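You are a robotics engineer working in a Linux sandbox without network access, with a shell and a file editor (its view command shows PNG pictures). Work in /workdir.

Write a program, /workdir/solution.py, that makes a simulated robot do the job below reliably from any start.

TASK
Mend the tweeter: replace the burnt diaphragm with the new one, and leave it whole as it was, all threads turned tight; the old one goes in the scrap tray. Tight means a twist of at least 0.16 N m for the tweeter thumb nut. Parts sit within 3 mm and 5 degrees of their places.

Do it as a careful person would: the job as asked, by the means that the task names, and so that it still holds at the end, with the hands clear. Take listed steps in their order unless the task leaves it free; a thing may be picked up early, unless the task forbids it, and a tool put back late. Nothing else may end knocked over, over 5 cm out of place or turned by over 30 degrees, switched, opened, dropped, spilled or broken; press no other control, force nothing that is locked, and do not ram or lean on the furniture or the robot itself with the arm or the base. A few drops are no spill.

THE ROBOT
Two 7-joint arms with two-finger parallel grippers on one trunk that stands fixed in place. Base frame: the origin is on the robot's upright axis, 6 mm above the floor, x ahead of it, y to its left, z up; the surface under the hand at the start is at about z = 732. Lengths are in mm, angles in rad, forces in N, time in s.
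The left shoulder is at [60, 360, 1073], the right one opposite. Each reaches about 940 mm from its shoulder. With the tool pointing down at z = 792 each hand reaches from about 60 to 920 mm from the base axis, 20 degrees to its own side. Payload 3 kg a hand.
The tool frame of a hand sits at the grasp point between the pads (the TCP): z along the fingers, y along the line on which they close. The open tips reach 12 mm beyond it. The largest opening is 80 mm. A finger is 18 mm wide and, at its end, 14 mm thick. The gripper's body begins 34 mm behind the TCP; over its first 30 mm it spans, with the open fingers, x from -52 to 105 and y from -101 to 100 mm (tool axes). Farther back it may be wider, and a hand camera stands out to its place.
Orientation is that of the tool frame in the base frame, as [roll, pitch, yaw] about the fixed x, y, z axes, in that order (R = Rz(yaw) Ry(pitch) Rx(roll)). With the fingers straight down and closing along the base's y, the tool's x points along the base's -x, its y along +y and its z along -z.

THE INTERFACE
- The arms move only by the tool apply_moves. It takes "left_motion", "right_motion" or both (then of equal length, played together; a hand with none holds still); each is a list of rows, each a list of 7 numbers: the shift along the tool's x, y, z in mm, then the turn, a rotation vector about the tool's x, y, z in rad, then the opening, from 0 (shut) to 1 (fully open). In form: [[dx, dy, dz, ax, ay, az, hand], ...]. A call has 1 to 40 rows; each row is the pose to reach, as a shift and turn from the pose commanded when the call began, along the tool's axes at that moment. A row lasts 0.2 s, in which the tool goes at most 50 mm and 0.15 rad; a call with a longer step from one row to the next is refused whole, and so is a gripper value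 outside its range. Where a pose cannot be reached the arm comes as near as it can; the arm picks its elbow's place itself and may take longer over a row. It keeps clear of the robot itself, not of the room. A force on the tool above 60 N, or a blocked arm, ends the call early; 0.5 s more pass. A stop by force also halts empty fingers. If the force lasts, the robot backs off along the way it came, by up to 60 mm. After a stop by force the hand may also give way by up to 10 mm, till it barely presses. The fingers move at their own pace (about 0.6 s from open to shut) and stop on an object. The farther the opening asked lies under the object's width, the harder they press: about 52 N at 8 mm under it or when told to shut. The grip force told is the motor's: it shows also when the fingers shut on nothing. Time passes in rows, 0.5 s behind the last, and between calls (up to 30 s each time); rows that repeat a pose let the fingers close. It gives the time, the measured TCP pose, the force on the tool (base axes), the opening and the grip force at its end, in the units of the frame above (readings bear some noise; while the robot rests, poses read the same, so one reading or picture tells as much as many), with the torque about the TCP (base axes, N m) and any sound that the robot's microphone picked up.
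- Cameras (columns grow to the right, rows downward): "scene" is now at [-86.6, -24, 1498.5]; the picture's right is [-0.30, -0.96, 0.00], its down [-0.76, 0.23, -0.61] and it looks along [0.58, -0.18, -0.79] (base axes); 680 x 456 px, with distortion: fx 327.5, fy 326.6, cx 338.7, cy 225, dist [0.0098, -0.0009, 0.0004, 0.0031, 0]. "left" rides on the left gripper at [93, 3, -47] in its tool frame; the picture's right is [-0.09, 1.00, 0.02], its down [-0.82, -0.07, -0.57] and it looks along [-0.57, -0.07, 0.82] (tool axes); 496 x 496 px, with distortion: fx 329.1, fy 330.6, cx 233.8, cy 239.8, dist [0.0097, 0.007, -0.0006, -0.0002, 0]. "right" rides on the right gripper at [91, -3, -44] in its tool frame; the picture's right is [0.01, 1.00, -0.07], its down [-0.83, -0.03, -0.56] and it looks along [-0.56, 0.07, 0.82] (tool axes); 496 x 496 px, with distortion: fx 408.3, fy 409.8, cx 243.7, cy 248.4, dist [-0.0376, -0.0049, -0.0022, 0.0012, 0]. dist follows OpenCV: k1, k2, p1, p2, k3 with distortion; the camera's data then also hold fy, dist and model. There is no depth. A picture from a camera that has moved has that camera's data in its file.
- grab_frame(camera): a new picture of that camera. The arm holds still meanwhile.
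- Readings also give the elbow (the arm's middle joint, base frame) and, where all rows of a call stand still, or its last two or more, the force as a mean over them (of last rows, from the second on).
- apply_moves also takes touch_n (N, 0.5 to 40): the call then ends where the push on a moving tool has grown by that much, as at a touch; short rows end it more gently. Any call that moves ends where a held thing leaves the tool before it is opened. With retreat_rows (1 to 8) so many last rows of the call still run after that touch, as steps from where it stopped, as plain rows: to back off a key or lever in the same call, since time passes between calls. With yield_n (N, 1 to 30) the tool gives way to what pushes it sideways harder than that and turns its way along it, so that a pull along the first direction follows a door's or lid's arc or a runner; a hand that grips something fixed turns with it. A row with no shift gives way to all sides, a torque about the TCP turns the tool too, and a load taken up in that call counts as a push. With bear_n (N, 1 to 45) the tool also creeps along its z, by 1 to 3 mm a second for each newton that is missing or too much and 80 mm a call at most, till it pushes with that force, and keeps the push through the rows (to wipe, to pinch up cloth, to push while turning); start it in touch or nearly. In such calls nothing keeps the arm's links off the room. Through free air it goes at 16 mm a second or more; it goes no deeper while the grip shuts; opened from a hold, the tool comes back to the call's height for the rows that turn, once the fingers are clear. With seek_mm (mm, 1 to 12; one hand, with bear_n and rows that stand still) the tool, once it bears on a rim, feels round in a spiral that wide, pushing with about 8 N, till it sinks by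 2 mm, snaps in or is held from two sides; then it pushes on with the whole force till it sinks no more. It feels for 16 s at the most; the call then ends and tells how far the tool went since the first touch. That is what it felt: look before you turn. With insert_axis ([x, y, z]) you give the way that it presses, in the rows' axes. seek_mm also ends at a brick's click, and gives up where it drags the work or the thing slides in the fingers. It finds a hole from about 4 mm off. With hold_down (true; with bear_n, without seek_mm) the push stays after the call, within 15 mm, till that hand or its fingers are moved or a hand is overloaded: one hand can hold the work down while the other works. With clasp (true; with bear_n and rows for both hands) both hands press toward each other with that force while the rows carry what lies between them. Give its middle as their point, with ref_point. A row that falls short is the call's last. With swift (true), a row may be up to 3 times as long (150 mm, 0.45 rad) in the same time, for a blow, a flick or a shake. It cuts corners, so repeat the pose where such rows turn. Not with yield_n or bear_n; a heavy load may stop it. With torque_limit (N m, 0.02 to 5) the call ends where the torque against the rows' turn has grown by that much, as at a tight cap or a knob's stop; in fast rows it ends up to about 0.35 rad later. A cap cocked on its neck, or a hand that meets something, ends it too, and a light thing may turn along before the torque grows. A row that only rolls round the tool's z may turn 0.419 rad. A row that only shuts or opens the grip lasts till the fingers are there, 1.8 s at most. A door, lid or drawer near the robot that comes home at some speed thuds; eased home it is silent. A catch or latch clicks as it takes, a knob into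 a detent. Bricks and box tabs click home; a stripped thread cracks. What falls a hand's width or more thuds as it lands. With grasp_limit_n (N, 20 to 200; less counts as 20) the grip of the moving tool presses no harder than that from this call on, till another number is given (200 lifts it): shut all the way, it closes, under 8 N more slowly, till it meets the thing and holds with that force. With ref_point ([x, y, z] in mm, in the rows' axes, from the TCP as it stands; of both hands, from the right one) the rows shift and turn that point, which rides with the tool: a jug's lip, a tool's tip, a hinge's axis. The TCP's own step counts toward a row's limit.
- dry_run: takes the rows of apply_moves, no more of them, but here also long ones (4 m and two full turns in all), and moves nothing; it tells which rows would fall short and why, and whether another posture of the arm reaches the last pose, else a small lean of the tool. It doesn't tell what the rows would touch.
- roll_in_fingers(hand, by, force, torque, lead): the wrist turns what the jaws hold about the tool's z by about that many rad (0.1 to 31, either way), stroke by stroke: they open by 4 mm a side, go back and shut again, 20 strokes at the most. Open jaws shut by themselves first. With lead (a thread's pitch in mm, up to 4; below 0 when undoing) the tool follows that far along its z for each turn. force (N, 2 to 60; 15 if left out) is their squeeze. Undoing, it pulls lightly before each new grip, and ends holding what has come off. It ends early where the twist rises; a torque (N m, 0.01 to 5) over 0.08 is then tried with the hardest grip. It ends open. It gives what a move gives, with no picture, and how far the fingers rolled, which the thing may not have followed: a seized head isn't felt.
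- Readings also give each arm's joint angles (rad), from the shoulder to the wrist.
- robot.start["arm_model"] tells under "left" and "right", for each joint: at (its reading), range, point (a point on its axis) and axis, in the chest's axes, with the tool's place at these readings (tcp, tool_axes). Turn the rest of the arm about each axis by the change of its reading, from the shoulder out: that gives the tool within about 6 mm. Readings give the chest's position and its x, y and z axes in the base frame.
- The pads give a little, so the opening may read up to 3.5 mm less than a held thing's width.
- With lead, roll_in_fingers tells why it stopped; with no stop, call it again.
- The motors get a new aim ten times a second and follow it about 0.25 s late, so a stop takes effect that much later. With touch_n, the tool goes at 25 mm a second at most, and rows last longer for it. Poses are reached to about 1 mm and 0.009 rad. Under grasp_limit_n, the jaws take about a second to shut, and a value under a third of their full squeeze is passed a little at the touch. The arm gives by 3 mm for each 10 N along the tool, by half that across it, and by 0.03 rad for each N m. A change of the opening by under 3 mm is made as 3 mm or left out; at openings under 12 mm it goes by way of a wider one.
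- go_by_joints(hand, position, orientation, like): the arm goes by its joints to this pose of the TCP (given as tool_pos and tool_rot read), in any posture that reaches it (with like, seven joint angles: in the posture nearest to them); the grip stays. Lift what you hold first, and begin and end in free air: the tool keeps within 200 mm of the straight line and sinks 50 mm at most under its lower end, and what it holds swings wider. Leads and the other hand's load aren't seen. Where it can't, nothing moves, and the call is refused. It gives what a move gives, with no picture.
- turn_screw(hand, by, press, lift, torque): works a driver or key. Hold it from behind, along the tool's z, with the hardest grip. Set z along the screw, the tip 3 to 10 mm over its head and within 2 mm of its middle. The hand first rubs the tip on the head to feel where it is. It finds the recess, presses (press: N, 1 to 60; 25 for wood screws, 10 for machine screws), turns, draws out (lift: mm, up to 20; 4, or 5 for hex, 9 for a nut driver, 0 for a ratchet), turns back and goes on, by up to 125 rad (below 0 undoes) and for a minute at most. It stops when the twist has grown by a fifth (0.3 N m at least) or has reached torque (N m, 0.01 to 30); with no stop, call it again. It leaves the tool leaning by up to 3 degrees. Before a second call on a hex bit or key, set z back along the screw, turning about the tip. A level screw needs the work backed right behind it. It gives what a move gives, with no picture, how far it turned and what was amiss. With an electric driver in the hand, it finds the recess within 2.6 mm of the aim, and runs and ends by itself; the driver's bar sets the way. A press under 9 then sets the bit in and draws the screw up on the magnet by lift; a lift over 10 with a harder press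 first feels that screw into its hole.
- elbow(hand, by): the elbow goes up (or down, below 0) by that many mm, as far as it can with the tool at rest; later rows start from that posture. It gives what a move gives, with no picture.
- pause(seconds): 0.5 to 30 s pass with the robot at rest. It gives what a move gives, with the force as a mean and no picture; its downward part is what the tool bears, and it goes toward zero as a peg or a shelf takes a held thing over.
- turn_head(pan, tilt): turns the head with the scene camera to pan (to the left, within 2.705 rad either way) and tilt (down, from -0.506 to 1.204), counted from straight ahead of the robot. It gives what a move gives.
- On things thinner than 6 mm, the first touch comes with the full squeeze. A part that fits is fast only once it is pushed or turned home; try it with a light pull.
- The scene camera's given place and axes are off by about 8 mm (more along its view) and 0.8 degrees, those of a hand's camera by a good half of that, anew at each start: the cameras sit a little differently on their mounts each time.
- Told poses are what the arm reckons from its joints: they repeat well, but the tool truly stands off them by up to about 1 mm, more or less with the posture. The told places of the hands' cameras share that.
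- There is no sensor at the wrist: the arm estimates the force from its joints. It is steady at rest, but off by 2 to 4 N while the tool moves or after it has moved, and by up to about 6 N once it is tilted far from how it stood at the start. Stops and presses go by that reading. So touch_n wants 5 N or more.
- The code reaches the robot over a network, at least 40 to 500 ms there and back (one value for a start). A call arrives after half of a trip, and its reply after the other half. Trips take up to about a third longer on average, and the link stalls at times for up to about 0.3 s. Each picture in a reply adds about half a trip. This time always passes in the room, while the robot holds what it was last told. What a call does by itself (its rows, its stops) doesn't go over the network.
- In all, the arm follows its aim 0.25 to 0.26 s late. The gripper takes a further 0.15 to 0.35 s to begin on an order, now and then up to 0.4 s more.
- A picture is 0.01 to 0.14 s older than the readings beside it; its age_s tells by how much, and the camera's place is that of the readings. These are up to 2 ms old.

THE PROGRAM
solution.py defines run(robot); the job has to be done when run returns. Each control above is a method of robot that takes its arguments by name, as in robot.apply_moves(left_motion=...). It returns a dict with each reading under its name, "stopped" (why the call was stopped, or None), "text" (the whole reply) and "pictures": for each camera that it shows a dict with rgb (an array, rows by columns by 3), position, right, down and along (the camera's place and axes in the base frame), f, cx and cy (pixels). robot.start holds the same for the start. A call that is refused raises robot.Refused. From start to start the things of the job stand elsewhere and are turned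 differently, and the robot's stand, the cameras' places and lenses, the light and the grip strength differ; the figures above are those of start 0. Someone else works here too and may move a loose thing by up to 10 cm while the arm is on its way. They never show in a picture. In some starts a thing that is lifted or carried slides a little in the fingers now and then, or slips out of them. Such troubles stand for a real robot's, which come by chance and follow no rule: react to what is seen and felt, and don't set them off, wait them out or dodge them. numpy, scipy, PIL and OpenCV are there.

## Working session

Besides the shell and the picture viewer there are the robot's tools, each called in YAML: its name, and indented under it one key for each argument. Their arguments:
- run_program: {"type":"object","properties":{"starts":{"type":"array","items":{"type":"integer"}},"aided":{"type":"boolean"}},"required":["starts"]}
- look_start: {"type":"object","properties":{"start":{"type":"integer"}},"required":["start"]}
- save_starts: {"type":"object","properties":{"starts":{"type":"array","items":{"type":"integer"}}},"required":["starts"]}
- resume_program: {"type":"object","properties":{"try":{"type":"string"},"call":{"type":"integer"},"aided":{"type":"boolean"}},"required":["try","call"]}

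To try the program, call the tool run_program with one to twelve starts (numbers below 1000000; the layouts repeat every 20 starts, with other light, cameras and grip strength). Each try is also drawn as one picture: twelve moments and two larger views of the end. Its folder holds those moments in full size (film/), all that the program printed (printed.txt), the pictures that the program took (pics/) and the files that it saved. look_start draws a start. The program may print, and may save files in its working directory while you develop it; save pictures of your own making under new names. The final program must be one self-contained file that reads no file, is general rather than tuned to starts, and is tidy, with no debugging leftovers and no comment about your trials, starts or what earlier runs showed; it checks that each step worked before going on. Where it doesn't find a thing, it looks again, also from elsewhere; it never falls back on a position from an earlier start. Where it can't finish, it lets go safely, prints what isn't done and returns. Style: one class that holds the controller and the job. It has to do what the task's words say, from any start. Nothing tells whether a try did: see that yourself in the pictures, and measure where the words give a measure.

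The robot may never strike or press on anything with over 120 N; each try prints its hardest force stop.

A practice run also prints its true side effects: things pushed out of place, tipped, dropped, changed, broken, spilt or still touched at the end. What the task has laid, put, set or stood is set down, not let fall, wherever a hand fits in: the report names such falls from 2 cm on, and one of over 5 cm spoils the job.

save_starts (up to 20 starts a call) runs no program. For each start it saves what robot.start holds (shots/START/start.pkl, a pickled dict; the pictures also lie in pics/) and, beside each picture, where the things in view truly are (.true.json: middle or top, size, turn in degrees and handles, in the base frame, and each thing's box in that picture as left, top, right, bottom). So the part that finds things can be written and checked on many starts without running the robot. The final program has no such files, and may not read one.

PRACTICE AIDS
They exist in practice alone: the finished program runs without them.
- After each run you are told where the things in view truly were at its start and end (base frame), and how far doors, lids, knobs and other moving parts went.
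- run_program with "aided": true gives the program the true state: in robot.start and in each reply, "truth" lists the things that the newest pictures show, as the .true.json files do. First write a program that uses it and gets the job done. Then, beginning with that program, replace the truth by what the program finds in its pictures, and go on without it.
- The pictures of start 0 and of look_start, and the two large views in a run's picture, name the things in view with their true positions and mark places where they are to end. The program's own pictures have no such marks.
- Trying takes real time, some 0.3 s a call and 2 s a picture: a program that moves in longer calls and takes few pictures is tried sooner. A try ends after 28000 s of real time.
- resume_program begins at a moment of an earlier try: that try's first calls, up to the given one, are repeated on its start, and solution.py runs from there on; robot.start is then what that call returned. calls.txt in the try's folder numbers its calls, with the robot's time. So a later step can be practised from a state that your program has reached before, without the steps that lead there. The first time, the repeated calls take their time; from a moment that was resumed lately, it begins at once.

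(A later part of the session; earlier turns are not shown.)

View /workdir/pics/m0.png

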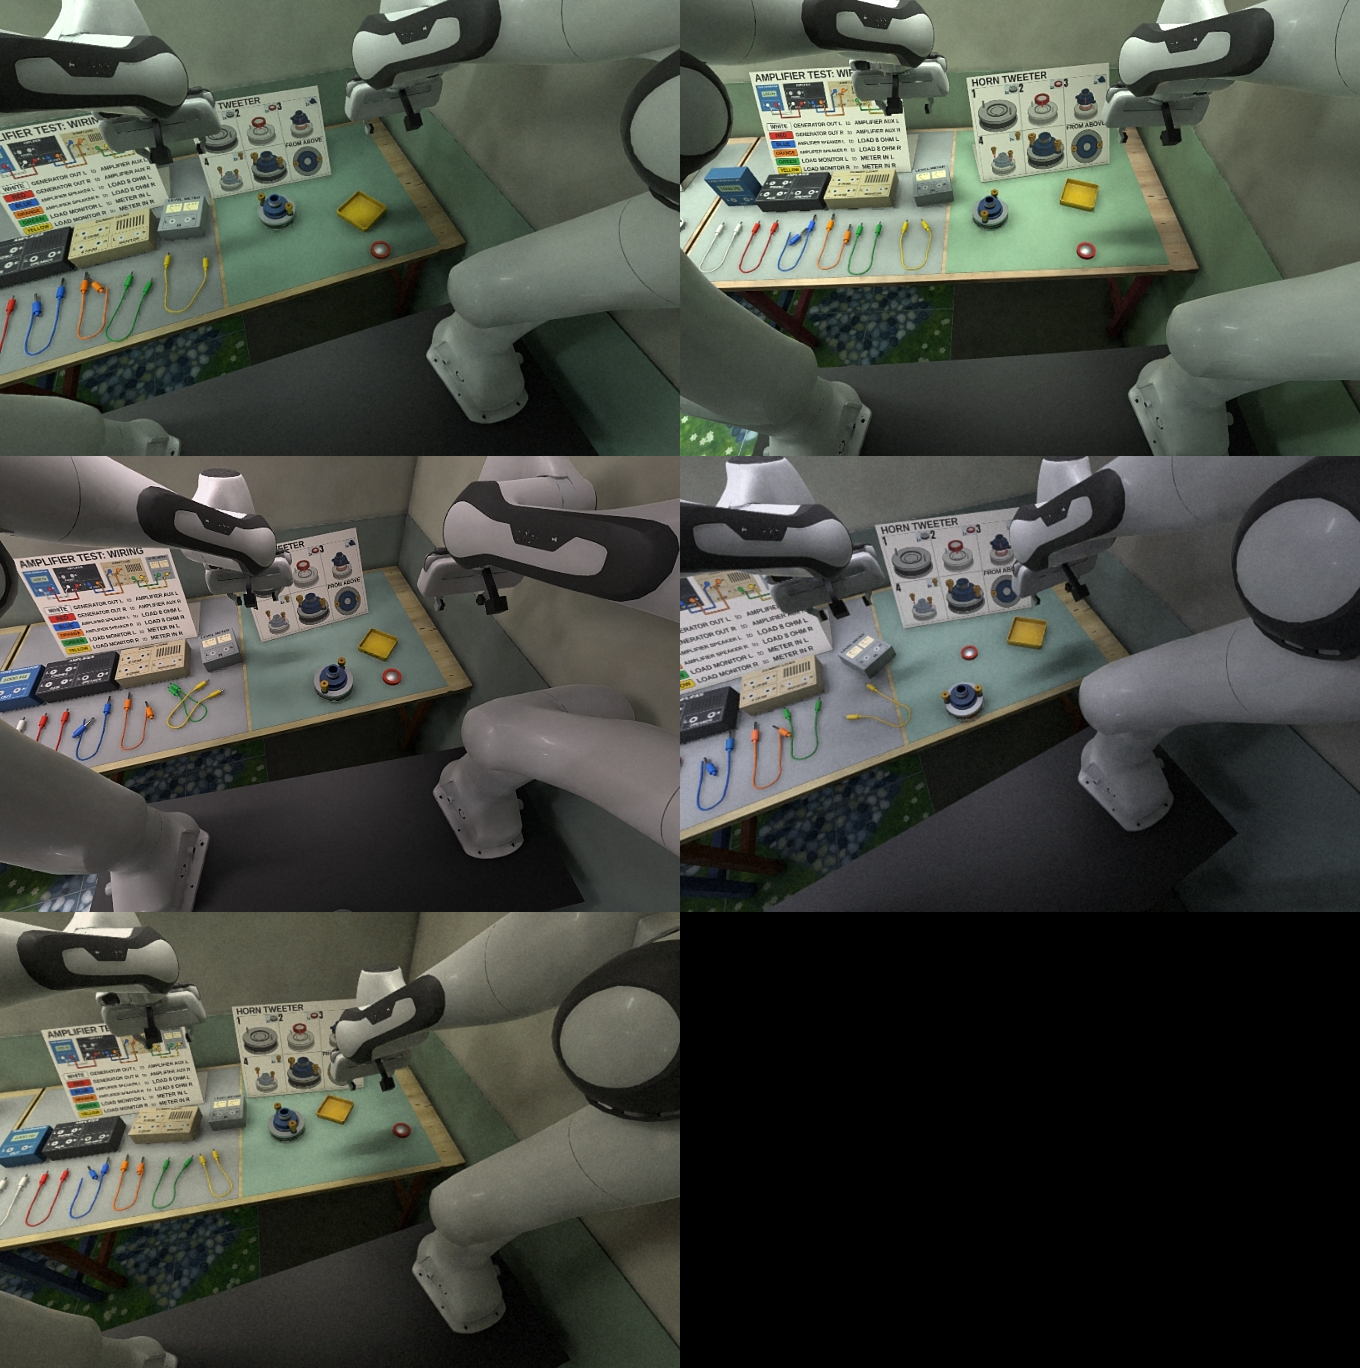

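View /workdir/pics/m1.png

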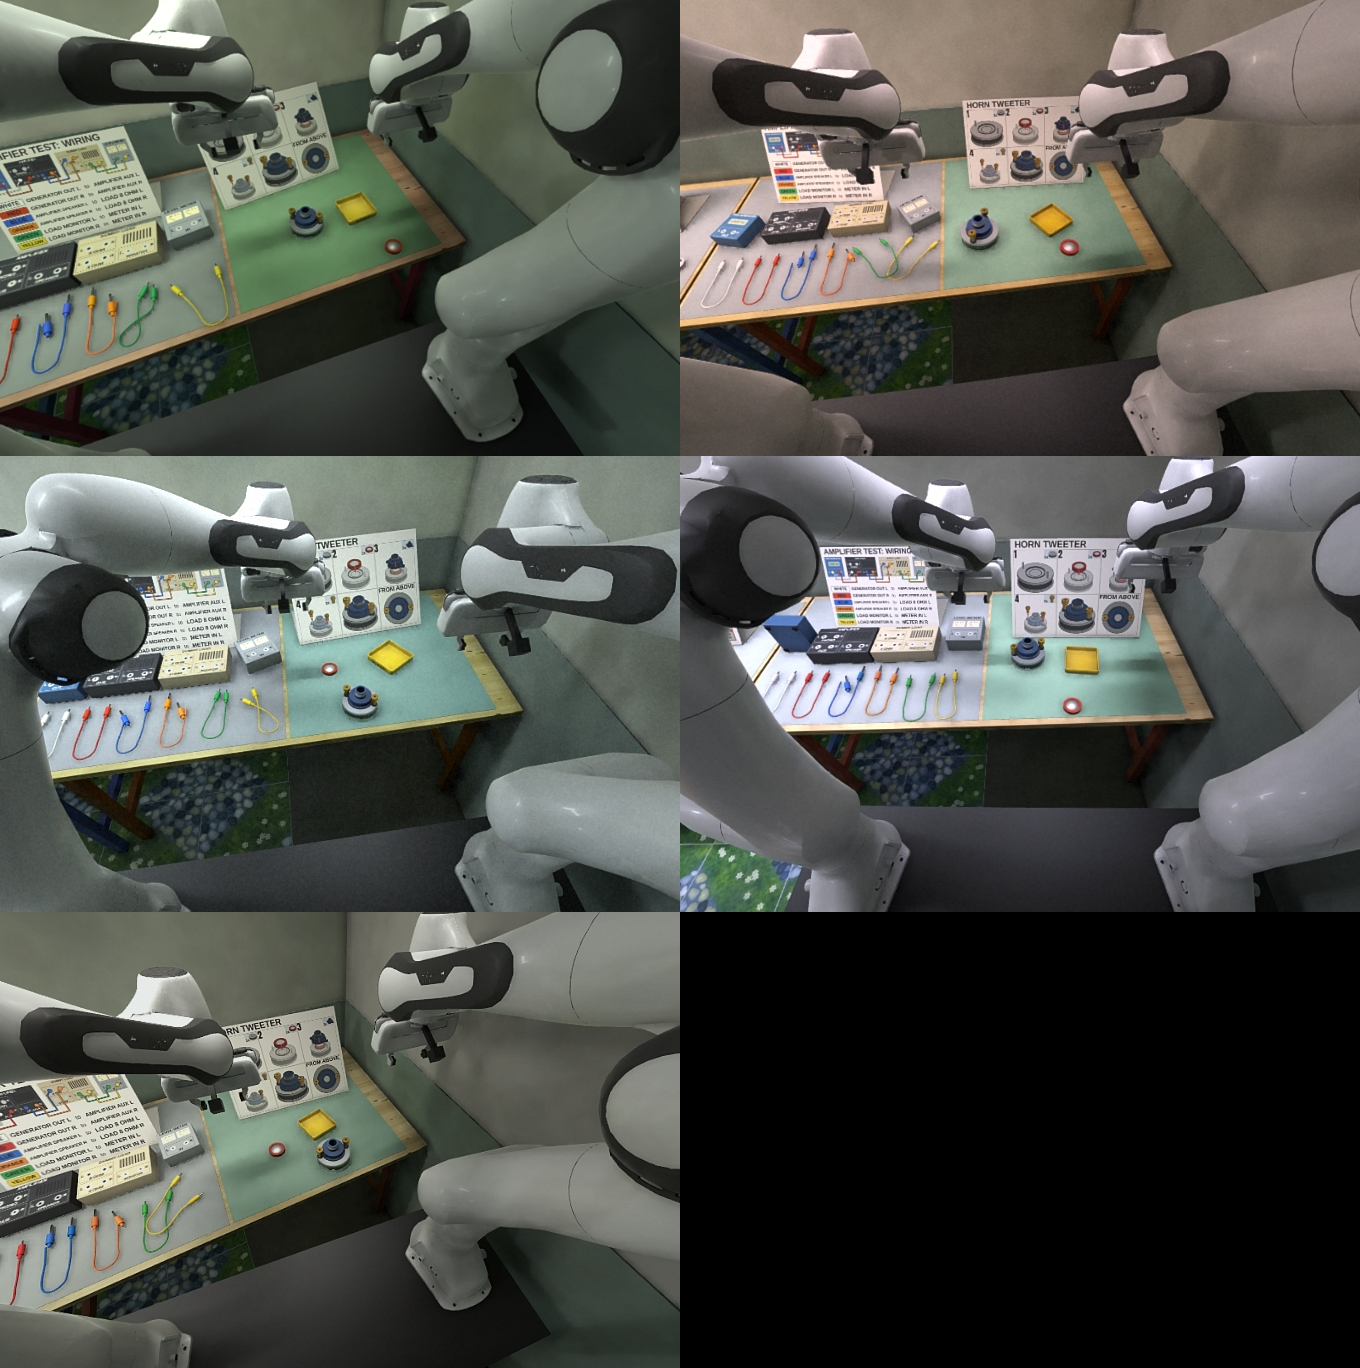

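```bash
mkdir -p /workdir/dev; cd /workdir; cat > dev/base.py <<'EOF'
import numpy as np, cv2, pickle
from scipy.spatial.transform import Rotation as Rot
np.set_printoptions(precision=2, suppress=True, linewidth=200)

def down(yaw=0.0, pitch=0.0):
    return Rot.from_euler('z', yaw).as_matrix() @ Rot.from_euler('y', pitch).as_matrix() @ np.diag([-1., 1, -1])

class B:
    def __init__(s, robot):
        s.r = robot; s.last = robot.start; s.truth = {}
        s.open = {h: robot.start[h+'_finger_gap']/80 for h in ('left','right')}
        for h in s.open:
            if robot.start[h+'_gripper_force']>5: s.open[h]=0
        s.n=0
        s.note(robot.start)
    def note(s, d, tag=None, h='right'):
        if h+'_tool_pos' in d: s.last = d
        if 'truth' in d:
            T={}
            t=d['truth']
            if isinstance(t,dict): t=t['things']
            for x in t: T.setdefault(x['name'],[]).append(x)
            s.truth.update(T)
        if tag:
            print(tag, 't',d['time_s'], 'p',d[h+'_tool_pos'], 'r',d[h+'_tool_rot'],'F', d[h+'_contact_force'],'M', d[h+'_moment'], 'gap',d[h+'_finger_gap'], d[h+'_gripper_force'], 'STOP', d['stopped'])
            ex=[l for l in d['text'].split('\n') if not l.startswith(('time_s','left_','right_','chest','head pan'))]
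            if ex: print('    ', ex)
        return d
    def pose(s, h='right'):
        return np.array(s.last[h+'_tool_pos']), Rot.from_euler('xyz', s.last[h+'_tool_rot']).as_matrix()
    def move(s, p=None, R=None, g=None, h='right', step=40, hold=0, tag=None, **kw):
        p0, R0 = s.pose(h)
        p = p0 if p is None else np.array(p, float); R = R0 if R is None else R
        if g is not None: s.open[h] = g/80
        d = R0.T @ (p-p0); w = Rot.from_matrix(R0.T @ R).as_rotvec()
        n = int(max(1, np.ceil(np.linalg.norm(d)/step), np.ceil(np.linalg.norm(w)/0.14)))
        n = min(n, 40-hold)
        rows = [[*(d*k/n), *(w*k/n), s.open[h]] for k in range(1, n+1)]
        rows += [rows[-1]]*hold
        return s.note(s.r.apply_moves(**{h+'_motion': [[float(v) for v in r] for r in rows]}, **kw), tag, h)
    def pic(s, name, cam='right'):
        d = s.note(s.r.grab_frame(camera=cam))
        pickle.dump({'pic': d['pictures'][cam], 'truth': s.truth, 'read': {k: v for k, v in s.last.items() if k not in ('pictures',)}}, open(f'x_{name}.pkl', 'wb'))
        return d['pictures'][cam]
    def look(s, target, dist, yaw, pitch, h='right'):
        R = down(yaw, pitch)
        cam = np.array([92., 0, -45]); al = np.array([-.565, 0, .825])
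        s.move(np.array(target) - R @ (cam + al*dist), R, h=h, tag='look')
EOF
cat dev/base.py - > solution.py <<'EOF'
def run(robot):
    b = B(robot)
    print(robot.start.keys()); print(robot.start['truth'])
    m = np.array(b.truth['throat cover'][0]['centre']); nd=np.array(b.truth['new diaphragm'][0]['centre'])
    d=b.move([400,400,1078],h='left',tag='l')
    print(d.keys(), d['pictures'].keys(), d['text'])
    b.look([795,-40,856], 380, 0, -0.4); b.pic('leaf')
    b.look([795,20,876], 250, 0, -0.4); b.pic('leaf2')
    b.look([795,-100,876], 250, 0, -0.4); b.pic('leaf3')
    b.look(m, 210, 0, 0); b.pic('tw1')
    b.look(m, 190, 0, 0.6); b.pic('tw2')
    b.look(m, 190, -0.7, 0); b.pic('tw3')
    b.look(m, 200, -0.7, -0.4); b.pic('tw4')
    b.look(nd+[0,0,80], 200, 0, 0)
    b.look(nd, 160, 0, 0); b.pic('nd1')
    b.look(nd, 150, 0, 0.5); b.pic('nd2')
    b.look(nd, 170, 0, -0.3); b.pic('nd3')
EOF
```

```text
(no output)
```

run_program:
  starts: [0]
  aided: true

```text
start 0: the program ran to its end; ended at 35 s after 22 calls; force stops 0; side effects: none; picture: runs/002_start0/film.png
truly, at the start (base frame, mm): horn tweeter magnet middle [576.0, -28.0, 760.0], turned -132.0 degrees; throat cover middle [576.0, -28.0, 792.0], turned -132.0 degrees; new diaphragm middle [364.0, -278.0, 740.0], turned 142.0 degrees; tweeter thumb nut middle [607.0, 6.0, 791.0], turned -151.0 degrees; tweeter thumb nut middle [546.0, -63.0, 791.0], turned -149.0 degrees; burnt diaphragm middle [576.0, -28.0, 777.0], turned -132.0 degrees; scrap top [510.0, -276.0, 736.0], turned 33.0 degrees; scrap tray middle [510.0, -276.0, 743.0], turned 33.0 degrees; yellow plug middle [471.0, 194.0, 738.0], turned -94.0 degrees; level meter middle [633.0, 237.0, 759.0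], turned -100.0 degrees; yellow plug middle [511.0, 294.0, 738.0], turned -98.0 degrees; yellow patch lead middle [402.0, 262.0, 735.0]; green plug middle [443.0, 342.0, 738.0], turned -112.0 degrees; green plug middle [478.0, 391.0, 738.0], turned -105.0 degrees; leaflet middle [795.0, -40.0, 856.0], turned -91.0 degrees; dummy load middle [619.0, 424.0, 759.0], turned -89.0 degrees
truly, at the end (base frame, mm): horn tweeter magnet middle [576.0, -28.0, 760.0], turned -132.0 degrees; throat cover middle [576.0, -28.0, 792.0], turned -132.0 degrees; new diaphragm middle [364.0, -278.0, 740.0], turned 142.0 degrees; tweeter thumb nut middle [607.0, 6.0, 791.0], turned -151.0 degrees; tweeter thumb nut middle [546.0, -63.0, 791.0], turned -149.0 degrees; burnt diaphragm middle [576.0, -28.0, 777.0], turned -132.0 degrees; scrap top [510.0, -276.0, 736.0], turned 33.0 degrees; scrap tray middle [510.0, -276.0, 743.0], turned 33.0 degrees; green patch lead middle [373.0, 398.0, 735.0]; green plug middle [443.0, 342.0, 738.0], turned -112.0 degrees; green plug middle [478.0, 391.0, 738.0], turned -105.0 degrees; orange plug middle [490.0, 473.0, 739.0], turned -54.0 degrees; yellow patch lead middle [402.0, 262.0, 735.0]; yellow plug middle [511.0, 294.0, 738.0], turned -98.0 degrees; dummy load middle [619.0, 424.0, 759.0], turned -89.0 degrees; blue plug middle [474.0, 606.0, 739.0], turned -75.0 degrees
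ngles: [0.033, -0.393, 0.084, 2.478, 0.037, 1.054, 0.091]
right_elbow: [15.0, -354.9, 1396.1]
left joints allow a turn about the tool's z of: [4.538, -3.142]
chest position: [0.2, -0.1, 1073.0]
chest axes: [[1.0, 0.0, -0.0001], [0.0, 1.0, 0.0001], [0.0001, -0.0001, 1.0]]
head pan, tilt: [-0.3, 0.916]
look t 5.6 p [578.0, -41.8, 1055.6] r [-3.14, 0.401, 3.14] F [-0.7, -1.0, 0.7] M [0.12, 0.3, 0.08] gap 80.0 0.1 STOP None
     ["right joints allow a turn about the tool's z of: [1.222, -4.538]"]
look t 8.7 p [686.3, 21.4, 1005.6] r [-3.14, 0.401, 3.14] F [-0.7, -0.6, -0.6] M [-0.2, 0.04, -0.1] gap 80.0 0.0 STOP None
     ["right joints allow a turn about the tool's z of: [1.222, -4.712]"]
look t 11.8 p [687.5, -99.2, 1004.1] r [3.141, 0.396, -3.136] F [0.2, -1.0, -0.3] M [-0.09, 0.21, -0.03] gap 80.0 0.1 STOP None
     ["right joints allow a turn about the tool's z of: [1.396, -4.712]"]
look t 15.1 p [550.1, -28.5, 920.7] r [3.138, -0.002, 3.138] F [-0.9, -0.2, -0.3] M [-0.03, -0.15, 0.06] gap 80.0 0.2 STOP None
     ["right joints allow a turn about the tool's z of: [1.396, -4.887]"]
look t 17.6 p [626.4, -27.7, 892.4] r [3.14, -0.601, -3.14] F [-1.7, -0.3, 0.1] M [-0.2, -0.22, 0.27] gap 80.0 0.0 STOP None
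     ["right joints allow a turn about the tool's z of: [1.571, -4.538]"]
look t 20.6 p [563.9, -18.2, 904.2] r [3.138, 0.003, 2.44] F [-0.8, -0.2, -0.3] M [0.01, -0.03, 0.05] gap 80.0 0.0 STOP None
     ["right joints allow a turn about the tool's z of: [0.698, -5.585]"]
look t 22.9 p [525.7, 15.0, 893.6] r [-3.135, 0.401, 2.449] F [-0.1, -0.7, 0.8] M [-0.03, -0.05, 0.04] gap 80.0 0.0 STOP None
     ["right joints allow a turn about the tool's z of: [0.175, -5.76]"]
look t 26.2 p [341.8, -277.5, 939.0] r [3.133, 0.007, 3.138] F [-2.1, 0.6, 0.8] M [-0.23, -0.08, 0.0] gap 80.0 0.1 STOP None
     ["right joints allow a turn about the tool's z of: [2.618, -4.712]"]
look t 27.7 p [364.9, -279.4, 827.4] r [-3.135, -0.005, -3.141] F [-1.6, 0.6, 0.7] M [-0.1, -0.07, 0.0] gap 80.0 0.1 STOP None
     ["right joints allow a turn about the tool's z of: [1.745, -4.014]"]
look t 30.1 p [408.1, -277.3, 805.9] r [-3.138, -0.504, 3.14] F [-1.0, -0.5, -0.2] M [-0.1, 0.04, 0.06] gap 80.0 0.1 STOP None
     ["right joints allow a turn about the tool's z of: [2.094, -3.84]"]
look t 34.5 p [331.7, -278.5, 829.1] r [-3.14, 0.311, -3.141] F [-0.6, -1.1, -0.1] M [-0.09, -0.06, -0.04] gap 80.0 0.1 STOP None
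     ["right joints allow a turn about the tool's z of: [4.363, -2.793]"]
```

```bash
cd /workdir; ls . runs/002_start0 runs/002_start0/pics; cut -c1-600 runs/002_start0/printed.txt | head -12; cat runs/002_start0/calls.txt | cut -c1-200| head
cat > dev/mont.py <<'EOF'
import sys,pickle,numpy as np,cv2
from PIL import Image
out=sys.argv[1]; cols=int(sys.argv[2]); sc=float(sys.argv[3]); ims=[]
for f in sys.argv[4:]:
    im=pickle.load(open(f,'rb'))['pic']['rgb'] if f.endswith('pkl') else np.array(Image.open(f).convert('RGB'))
    im=cv2.resize(np.ascontiguousarray(im),None,fx=sc,fy=sc,interpolation=cv2.INTER_CUBIC if sc>1 else cv2.INTER_AREA)
    cv2.putText(im,f.split('/')[-1],(4,14),0,0.5,(255,255,0),1)
    ims.append(im)
H=max(i.shape[0] for i in ims);W=max(i.shape[1] for i in ims)
ims=[np.pad(i,((0,H-i.shape[0]),(0,W-i.shape[1]),(0,0))) for i in ims]
while len(ims)%cols: ims.append(ims[0]*0)
Image.fromarray(np.vstack([np.hstack(ims[i:i+cols]) for i in range(0,len(ims),cols)])).save(out)
EOF
cd runs/002_start0; python3 ../../dev/mont.py ../../pics/a.png 2 1.5 x_leaf2.pkl x_leaf3.pkl x_tw1.pkl x_tw2.pkl;  python3 ../../dev/mont.py ../../pics/b.png 3 1.2 x_tw3.pkl x_tw4.pkl x_leaf.pkl x_nd*.pkl
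```

```text
.:
dev
pics
runs
shots
solution.py
start0

runs/002_start0:
calls.txt
film
film.png
pics
printed.txt
solution.py
x_leaf.pkl
x_leaf2.pkl
x_leaf3.pkl
x_nd1.pkl
x_nd2.pkl
x_nd3.pkl
x_tw1.pkl
x_tw2.pkl
x_tw3.pkl
x_tw4.pkl

runs/002_start0/pics:
000_left.json
000_left.png
000_right.json
000_right.png
000_scene.json
000_scene.png
004_right.json
004_right.png
006_right.json
006_right.png
009_right.json
009_right.png
011_right.json
011_right.png
014_right.json
014_right.png
016_right.json
016_right.png
019_right.json
019_right.png
022_right.json
022_right.png
025_right.json
025_right.png
028_right.json
028_right.png
dict_keys(['stopped', 'text', 'time_s', 'left_tool_pos', 'left_tool_rot', 'left_contact_force', 'left_moment', 'left_finger_gap', 'left_gripper_force', 'left_joint angles', 'left_elbow', 'right_tool_pos', 'right_tool_rot', 'right_contact_force', 'right_moment', 'right_finger_gap', 'right_gripper_force', 'right_joint angles', 'right_elbow', 'chest position', 'chest axes', 'head pan, tilt', 'truth', 'pictures', 'arm_model'])
[{'name': 'horn tweeter magnet', 'centre': [576.0, -28.0, 760.0], 'size': [113.0, 113.0, 57.0], 'yaw': -132.0, 'tilt': 0, 'foot_top_z': [732.0, 789.0]}, {'name': 'throat cover', 'centre': [576.0, -28.0, 792.0], 'size': [112.0, 80.0, 47.0], 'yaw': -132.0, 'tilt': 0, 'foot_top_z': [768.0, 816.0]}, {'name': 'new diaphragm', 'centre': [364.0, -278.0, 740.0], 'size': [55.0, 55.0, 16.0], 'yaw': 142.0, 'tilt': 0, 'foot_top_z': [731.0, 748.0]}, {'name': 'tweeter thumb nut', 'centre': [607.0, 6.0, 791.0], 'size': [23.0, 23.0, 31.0], 'yaw': -151.0, 'tilt': 0, 'foot_top_z': [776.0, 806.0]}, {'name': 'twe
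l t 2.4 p [399.3, 399.8, 1077.8] r [-3.138, 0.003, 3.14] F [0.8, -0.5, 2.1] M [0.16, 0.05, -0.02] gap 80.0 0.1 STOP None
     ["left joints allow a turn about the tool's z of: [4.538, -3.142]"]
dict_keys(['stopped', 'text', 'time_s', 'left_tool_pos', 'left_tool_rot', 'left_contact_force', 'left_moment', 'left_finger_gap', 'left_gripper_force', 'left_joint angles', 'left_elbow', 'right_tool_pos', 'right_tool_rot', 'right_contact_force', 'right_moment', 'right_finger_gap', 'right_gripper_force', 'right_joint angles', 'right_elbow', "left joints allow a turn about the tool's z of", 'chest position', 'chest axes', 'head pan, tilt', 'truth', 'pictures']) dict_keys([]) time_s: 2.4
left_tool_pos: [399.3, 399.8, 1077.8]
left_tool_rot: [-3.138, 0.003, 3.14]
left_contact_force: [0.8, -0.5, 2.1]
left_moment: [0.16, 0.05, -0.02]
left_finger_gap: 80.0
left_gripper_force: 0.1
left_joint angles: [0.108, -0.677, -0.206, 2.67, -0.138, 1.14, 0.002]
1 2.4 s apply_moves
2 5.6 s apply_moves
3 6.0 s grab_frame
4 8.7 s apply_moves
5 9.1 s grab_frame
6 11.8 s apply_moves
7 12.2 s grab_frame
8 15.1 s apply_moves
9 15.5 s grab_frame
10 17.6 s apply_moves
```

View /workdir/pics/a.png

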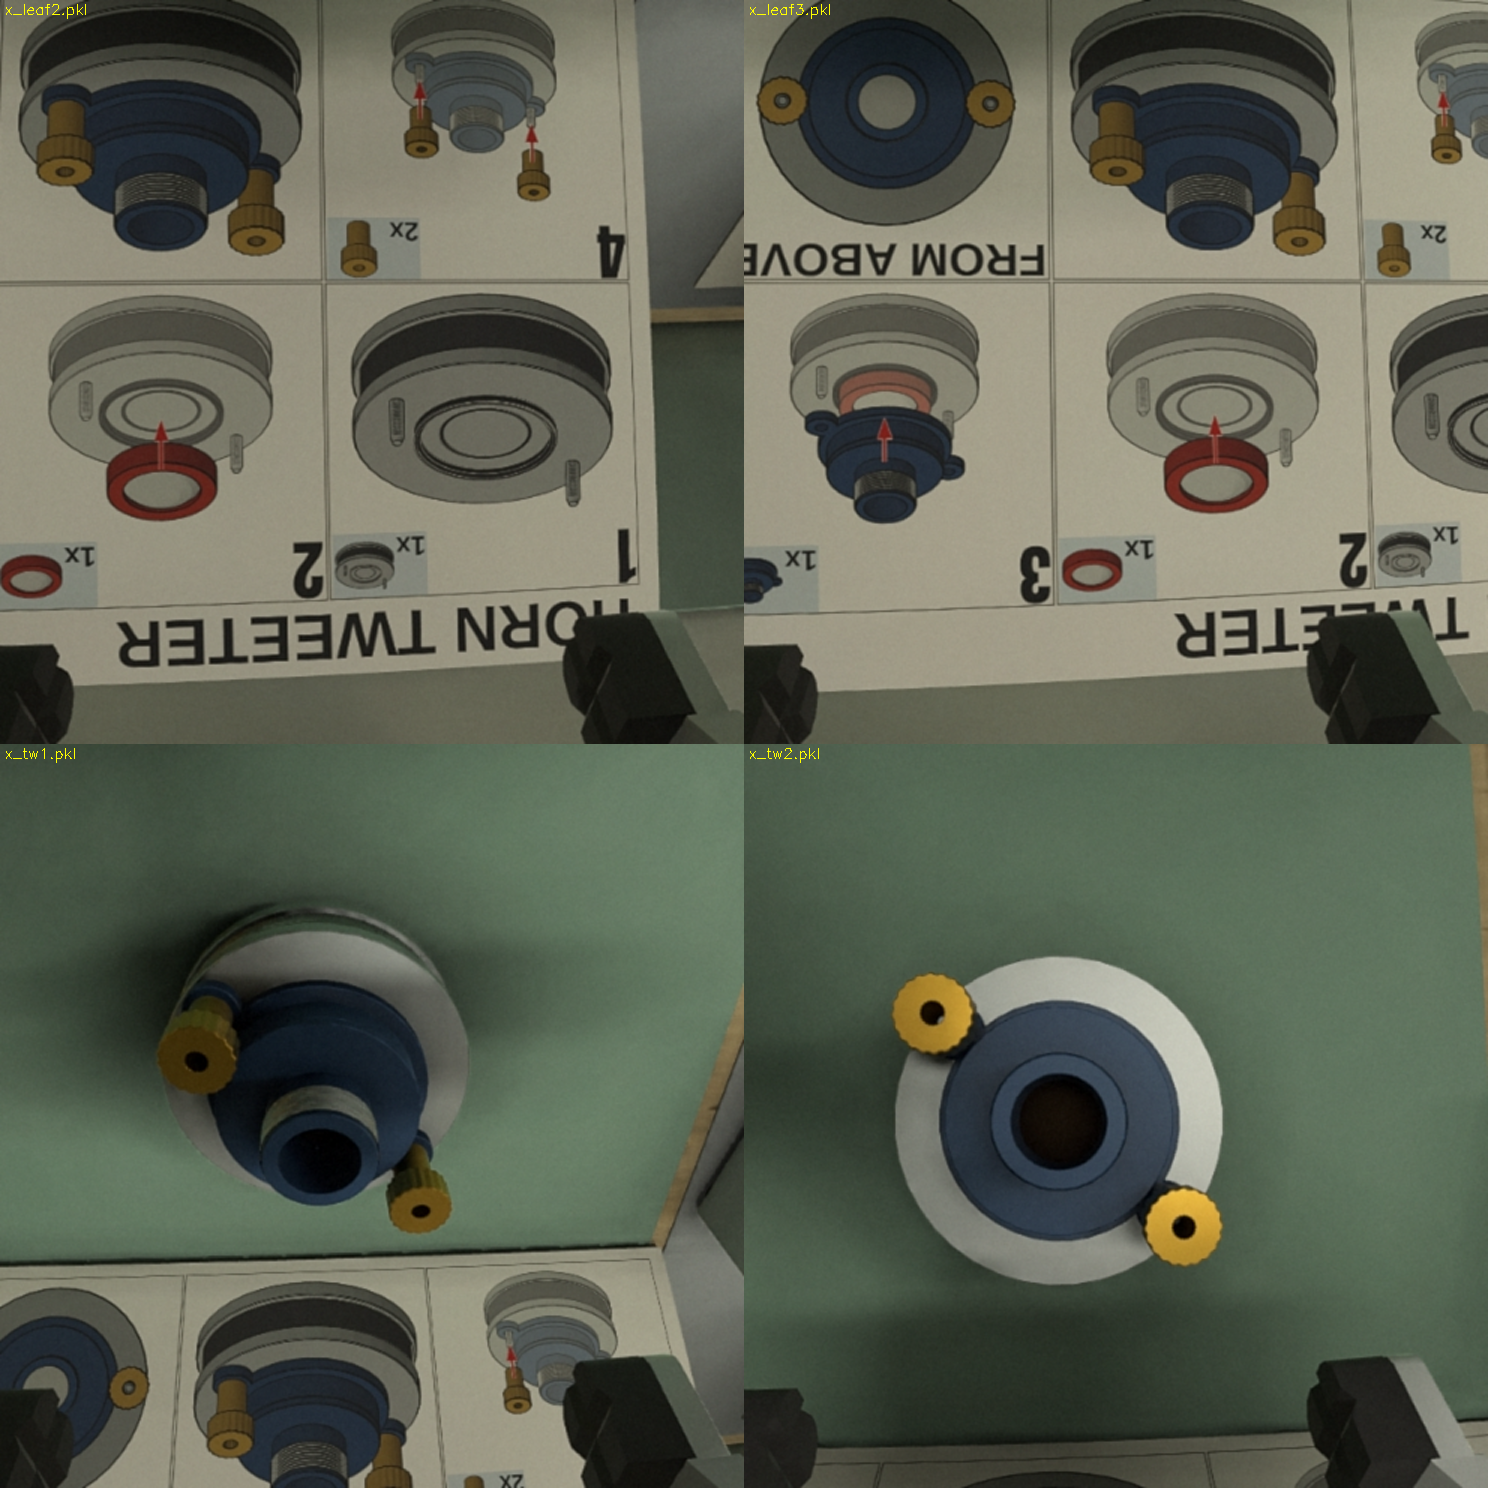

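View /workdir/pics/b.png

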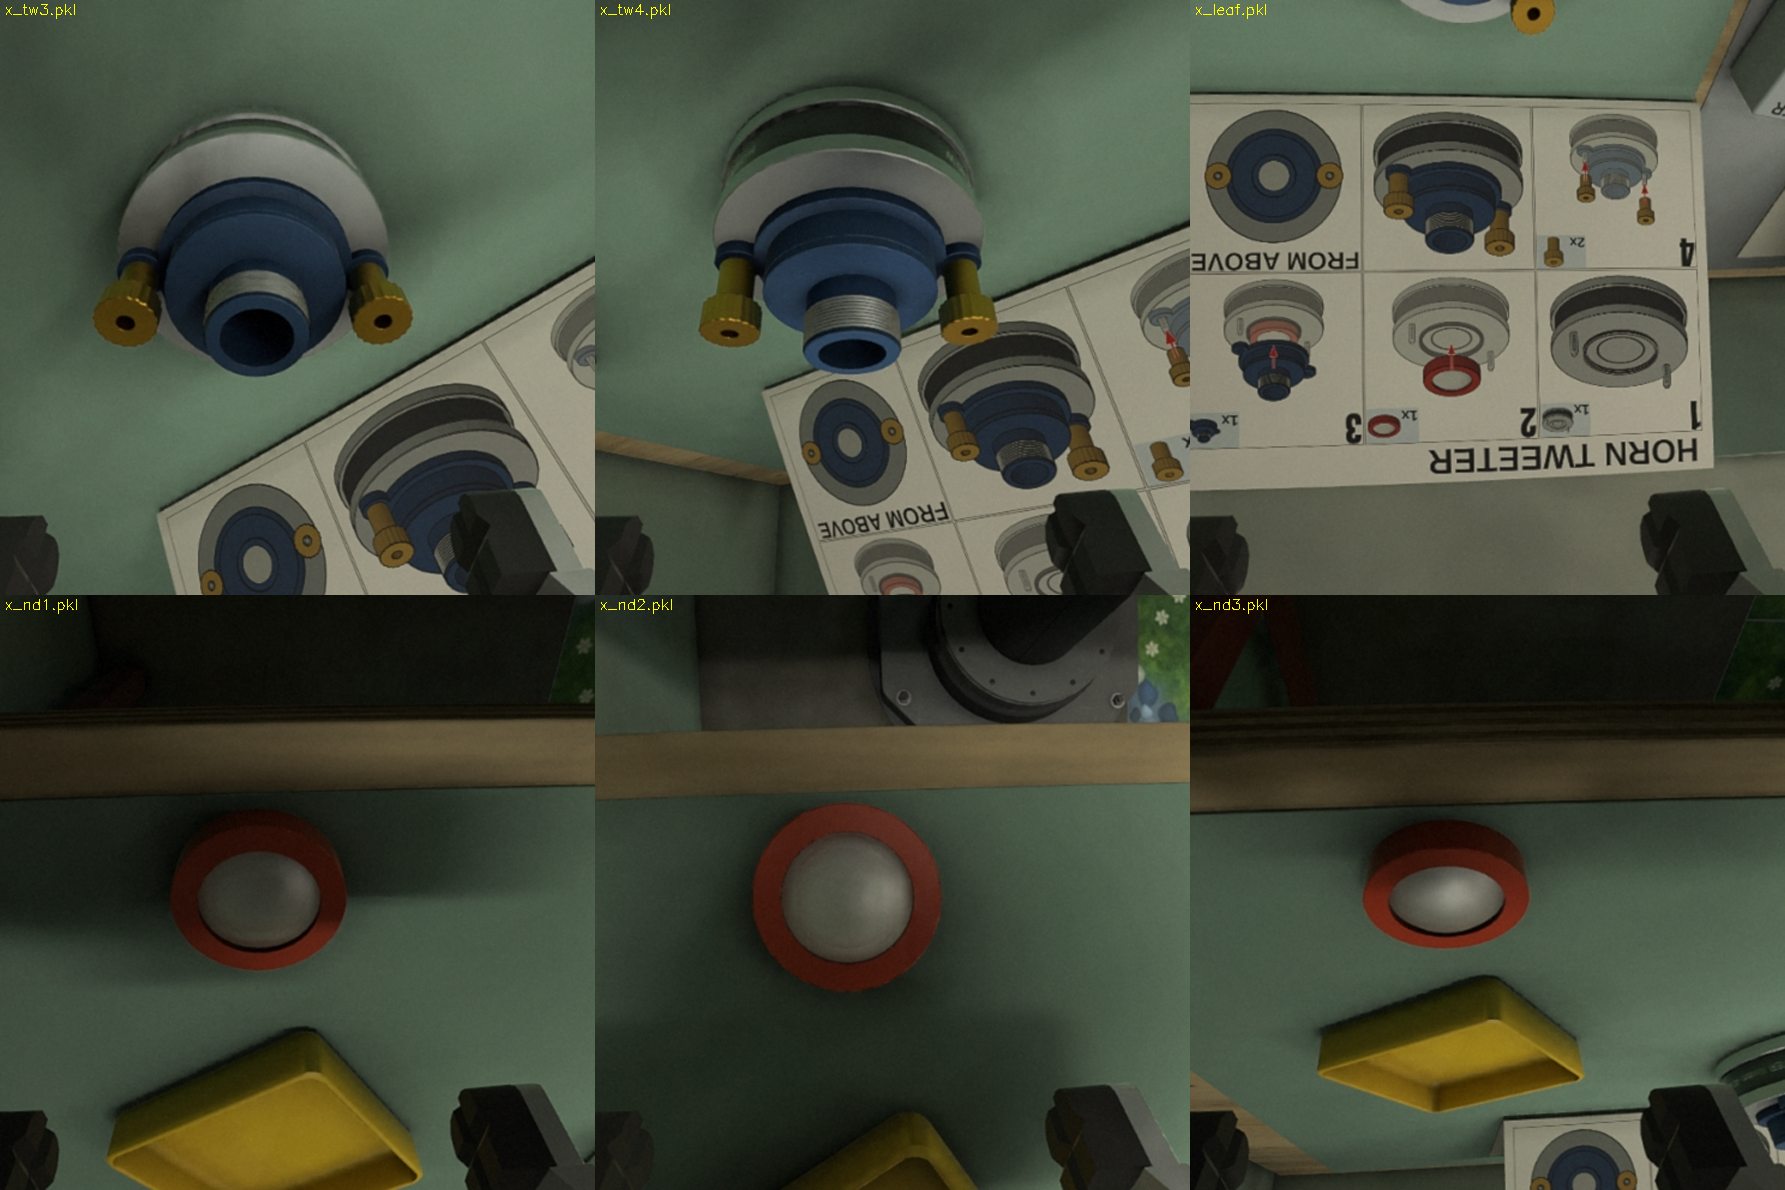

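```bash
cd /workdir; cat > dev/geo.py <<'EOF'
import numpy as np, cv2, pickle
from scipy.spatial.transform import Rotation as Rot
from scipy.optimize import least_squares
from scipy import ndimage as ndi
from PIL import Image
np.set_printoptions(precision=2, suppress=True, linewidth=200)
class Cam:
    def __init__(s,p):
        s.p=np.array(p['position'],float); R=np.array([p['right'],p['down'],p['along']]).T
        u,_,vt=np.linalg.svd(R); s.R=u@vt
        s.f=np.array([p['f'],p.get('fy',p['f'])]); s.c=np.array([p['cx'],p['cy']]); s.d=np.array(p.get('dist',[0]*5)); s.rgb=np.ascontiguousarray(p['rgb'])
        s.im=cv2.GaussianBlur(np.sqrt(s.rgb.astype(np.float32)+4)*16,(0,0),0.7)
    def eye(s,cal): return s.p+s.R@cal[:3]
    def proj(s,P,cal=np.zeros(6)):
        Q=((np.asarray(P)-s.p)@s.R-cal[:3])@Rot.from_rotvec(cal[3:6]/1000).as_matrix()
        x,y=Q[...,0]/Q[...,2],Q[...,1]/Q[...,2]; r=x*x+y*y; k1,k2,p1,p2,k3=s.d
        k=1+r*(k1+r*(k2+r*k3))
        fs=1+cal[6]/1000 if len(cal)>6 else 1
        dc=cal[7:9] if len(cal)>8 else 0
        return np.stack([x*k+2*p1*x*y+p2*(r+2*x*x),y*k+p1*(r+2*y*y)+2*p2*x*y],-1)*s.f*fs+s.c+dc
def circ(c,r,n=72):
    a=np.linspace(0,2*np.pi,n,endpoint=False)
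    return np.array(c)+r*np.stack([np.cos(a),np.sin(a),0*a],1)
def draw(cam,Ps,cal,box=None,sc=4):
    U=[cam.proj(P,cal) for P in Ps]
    if box is None:
        A=np.vstack(U); c=(A.min(0)+A.max(0))/2; h=(A.max(0)-A.min(0)).max()/2+10; box=(c[0]-h,c[1]-h,2*h)
    S=800; k=S/box[2]
    im=cv2.warpAffine(cam.rgb,np.array([[k,0,-box[0]*k],[0,k,-box[1]*k]]),(S,S),flags=cv2.INTER_CUBIC)
    im=(255*(im/255.)**0.65).astype(np.uint8)
    for u in U:
        for q in u: cv2.circle(im,(int((q[0]-box[0])*k*16),int((q[1]-box[1])*k*16)),16,(255,0,255),-1,cv2.LINE_AA,4)
    return im
EOF
cat > dev/g1.py <<'EOF'
from geo import *
C=[Cam(pickle.load(open(f'../runs/002_start0/x_tw{i}.pkl','rb'))['pic']) for i in (1,2,3,4)]
# hand-picked centres: nut A, nut B, neck
obs=[np.array([[196,1061-744],[420,1211-744],[320,1161-744]])/1.5,(np.array([[932,1012],[1184,1227],[1060,1121]])-744)/1.5,np.array([[125,322],[383,321],[256,337]])/1.2,(np.array([[730,333],[970,331],[852,351]])-[595,0])/1.2]
def res(x):
    P=x[6:].reshape(3,3)
    return np.concatenate([(c.proj(P,x[:6])-o).ravel() for c,o in zip(C,obs)]+[x[:3]/6,x[3:6]/15])
r=least_squares(res,np.r_[np.zeros(6),546,-63,806,607,6,806,576,-28,816]); print(r.x,r.fun)
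cal=r.x[:6];P=r.x[6:].reshape(3,3); c=(P[0]+P[1])/2; z=P[2,2]-47.3
Ps=[circ([*c[:2],z+h],rr) for rr,h in [(56.3,0),(40,6.2),(37,27),(19,47.3),(12.5,47.3),(56.3,-36.5)]]
for p in P[:2]: Ps+=[circ(p,11.3,24),circ(p-[0,0,12],11.3,24),circ(p-[0,0,30.8],7.5,16)]
Image.fromarray(np.hstack([draw(C[i],Ps,cal) for i in (1,3)])).save('../pics/a.png')
EOF
cd dev; python3 g1.py
```

```text
[  5.38  -0.55   0.71  -3.19   0.93  -3.75 545.6  -62.5  806.49 608.4    7.25 806.42 576.84 -27.65 815.08] [-0.12  0.01  0.15  0.01 -0.24 -0.65  0.41  0.25 -0.11  0.03 -0.45 -0.04  0.15  0.09  0.22 -0.04  0.8  -0.47 -0.58  0.03 -0.27 -0.    0.04  0.78  0.9  -0.09  0.12 -0.21  0.06 -0.25]
```

View /workdir/pics/a.png

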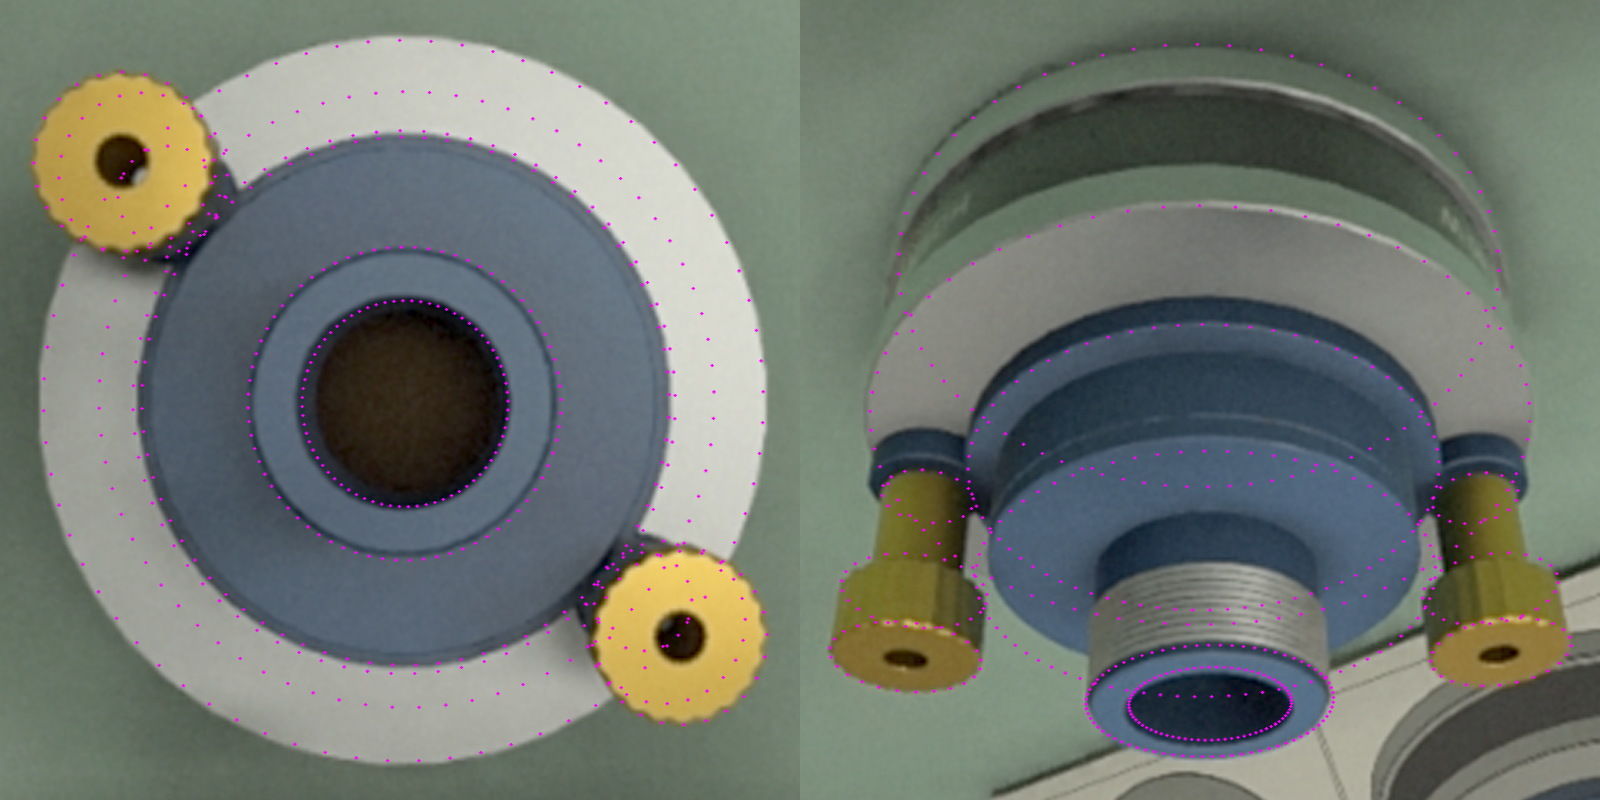

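save_starts:
  starts: [20,21,22,23,24,25,26,27,28,29,30,31,32,33,34,35,36,37,38,39]

```text
shots/20: start.pkl, pics/000_scene.true.json, pics/000_right.true.json, pics/000_left.true.json
shots/21: start.pkl, pics/000_scene.true.json, pics/000_right.true.json, pics/000_left.true.json
shots/22: start.pkl, pics/000_scene.true.json, pics/000_right.true.json, pics/000_left.true.json
shots/23: start.pkl, pics/000_scene.true.json, pics/000_right.true.json, pics/000_left.true.json
shots/24: start.pkl, pics/000_scene.true.json, pics/000_right.true.json, pics/000_left.true.json
shots/25: start.pkl, pics/000_scene.true.json, pics/000_right.true.json, pics/000_left.true.json
shots/26: start.pkl, pics/000_scene.true.json, pics/000_right.true.json, pics/000_left.true.json
shots/27: start.pkl, pics/000_scene.true.json, pics/000_right.true.json, pics/000_left.true.json
shots/28: start.pkl, pics/000_scene.true.json, pics/000_right.true.json, pics/000_left.true.json
shots/29: start.pkl, pics/000_scene.true.json, pics/000_right.true.json, pics/000_left.true.json
shots/30: start.pkl, pics/000_scene.true.json, pics/000_right.true.json, pics/000_left.true.json
shots/31: start.pkl, pics/000_scene.true.json, pics/000_right.true.json, pics/000_left.true.json
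shots/32: start.pkl, pics/000_scene.true.json, pics/000_right.true.json, pics/000_left.true.json
shots/33: start.pkl, pics/000_scene.true.json, pics/000_right.true.json, pics/000_left.true.json
shots/34: start.pkl, pics/000_scene.true.json, pics/000_right.true.json, pics/000_left.true.json
shots/35: start.pkl, pics/000_scene.true.json, pics/000_right.true.json, pics/000_left.true.json
shots/36: start.pkl, pics/000_scene.true.json, pics/000_right.true.json, pics/000_left.true.json
shots/37: start.pkl, pics/000_scene.true.json, pics/000_right.true.json, pics/000_left.true.json
shots/38: start.pkl, pics/000_scene.true.json, pics/000_right.true.json, pics/000_left.true.json
shots/39: start.pkl, pics/000_scene.true.json, pics/000_right.true.json, pics/000_left.true.json
```

```bash
cd /workdir; python3 -c "
import json,pickle,numpy as np
for s in [0,20,1,21,2,22,7,27,17,37,19,39]:
    seen=set();o=[]
    for c in ['scene','left','right']:
        for t in json.load(open(f'shots/{s}/pics/000_{c}.true.json'))['things']:
            k=(t['name'],tuple(t.get('centre',t.get('top'))))
            if k in seen: continue
            seen.add(k)
            if any(w in t['name'] for w in ['magnet','new diaph','scrap tray']): o+=[t['name'][-6:],t['centre'],t['size'][0],t['yaw'],t['tilt']]
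    print(s,*o)
"
cat dev/base.py - > solution.py <<'EOF'
def run(robot):
    b = B(robot)
    b.move([400,300,1078],h='left')
    n=np.array([545.6,-62.5,806.3]); yaw=np.radians(48)
    R=down(yaw)
    b.move(n+[0,0,60],R,g=34,tag='above')
    b.move(n+[0,0,20],R,tag='above')
    b.move(n+[0,0,20],R,tag='above')
    b.move(n+[0,0,1],R,tag='at',touch_n=8)
    b.move(n+[0,0,1],R,tag='at')
    b.pic('at')
    for i in range(5):
        d=b.note(robot.roll_in_fingers(hand='right',by=-3.0 if i==0 else -12,force=40,lead=-1.0),'roll')
        b.pic(f'r{i}')
        print(b.truth['tweeter thumb nut'],b.truth['horn tweeter magnet'])
        if d['right_gripper_force']>5: break
    print(d.keys())
    b.move(b.pose()[0]+[0,0,25],tag='up',step=3)
    b.pic('up')
    print(b.truth['tweeter thumb nut'],b.truth['horn tweeter magnet'])
EOF
```

```text
0 magnet [576.0, -28.0, 760.0] 113.0 -132.0 0 phragm [364.0, -278.0, 740.0] 55.0 142.0 0 p tray [510.0, -276.0, 743.0] 113.0 33.0 0
20 magnet [576.0, -28.0, 760.0] 113.0 -132.0 0 phragm [364.0, -278.0, 740.0] 55.0 142.0 0 p tray [510.0, -276.0, 743.0] 113.0 33.0 0
1 magnet [575.0, 2.0, 765.0] 103.0 -21.0 0 phragm [434.0, -252.0, 746.0] 51.0 -179.0 0 p tray [639.0, -273.0, 750.0] 102.0 68.0 0
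21 magnet [575.0, 2.0, 765.0] 103.0 -21.0 0 phragm [434.0, -252.0, 746.0] 51.0 -179.0 0 p tray [639.0, -273.0, 750.0] 102.0 68.0 0
2 magnet [421.0, -80.0, 770.0] 118.0 -41.0 0 phragm [420.0, -264.0, 748.0] 58.0 72.0 0 p tray [557.0, -255.0, 750.0] 103.0 -130.0 0
22 magnet [421.0, -80.0, 770.0] 118.0 -41.0 0 phragm [420.0, -264.0, 748.0] 58.0 72.0 0 p tray [557.0, -255.0, 750.0] 103.0 -130.0 0
7 magnet [523.0, -145.0, 771.0] 103.0 -123.0 0 phragm [687.0, -74.0, 752.0] 51.0 129.0 0 p tray [708.0, -277.0, 755.0] 110.0 -145.0 0
27 magnet [523.0, -145.0, 771.0] 103.0 -123.0 0 phragm [687.0, -74.0, 752.0] 51.0 129.0 0 p tray [708.0, -277.0, 755.0] 110.0 -145.0 0
17 magnet [731.0, -113.0, 761.0] 102.0 -74.0 0 phragm [541.0, -164.0, 742.0] 50.0 70.0 0 p tray [553.0, -311.0, 745.0] 102.0 97.0 0
37 magnet [731.0, -113.0, 761.0] 102.0 -74.0 0 phragm [541.0, -164.0, 742.0] 50.0 70.0 0 p tray [553.0, -311.0, 745.0] 102.0 97.0 0
19 magnet [662.0, 71.0, 768.0] 109.0 -122.0 0 phragm [674.0, -85.0, 748.0] 53.0 -134.0 0 p tray [511.0, -49.0, 752.0] 118.0 18.0 0
39 magnet [663.0, 71.0, 768.0] 109.0 -122.0 0 phragm [674.0, -86.0, 748.0] 53.0 -134.0 0 p tray [511.0, -49.0, 752.0] 118.0 18.0 0
```

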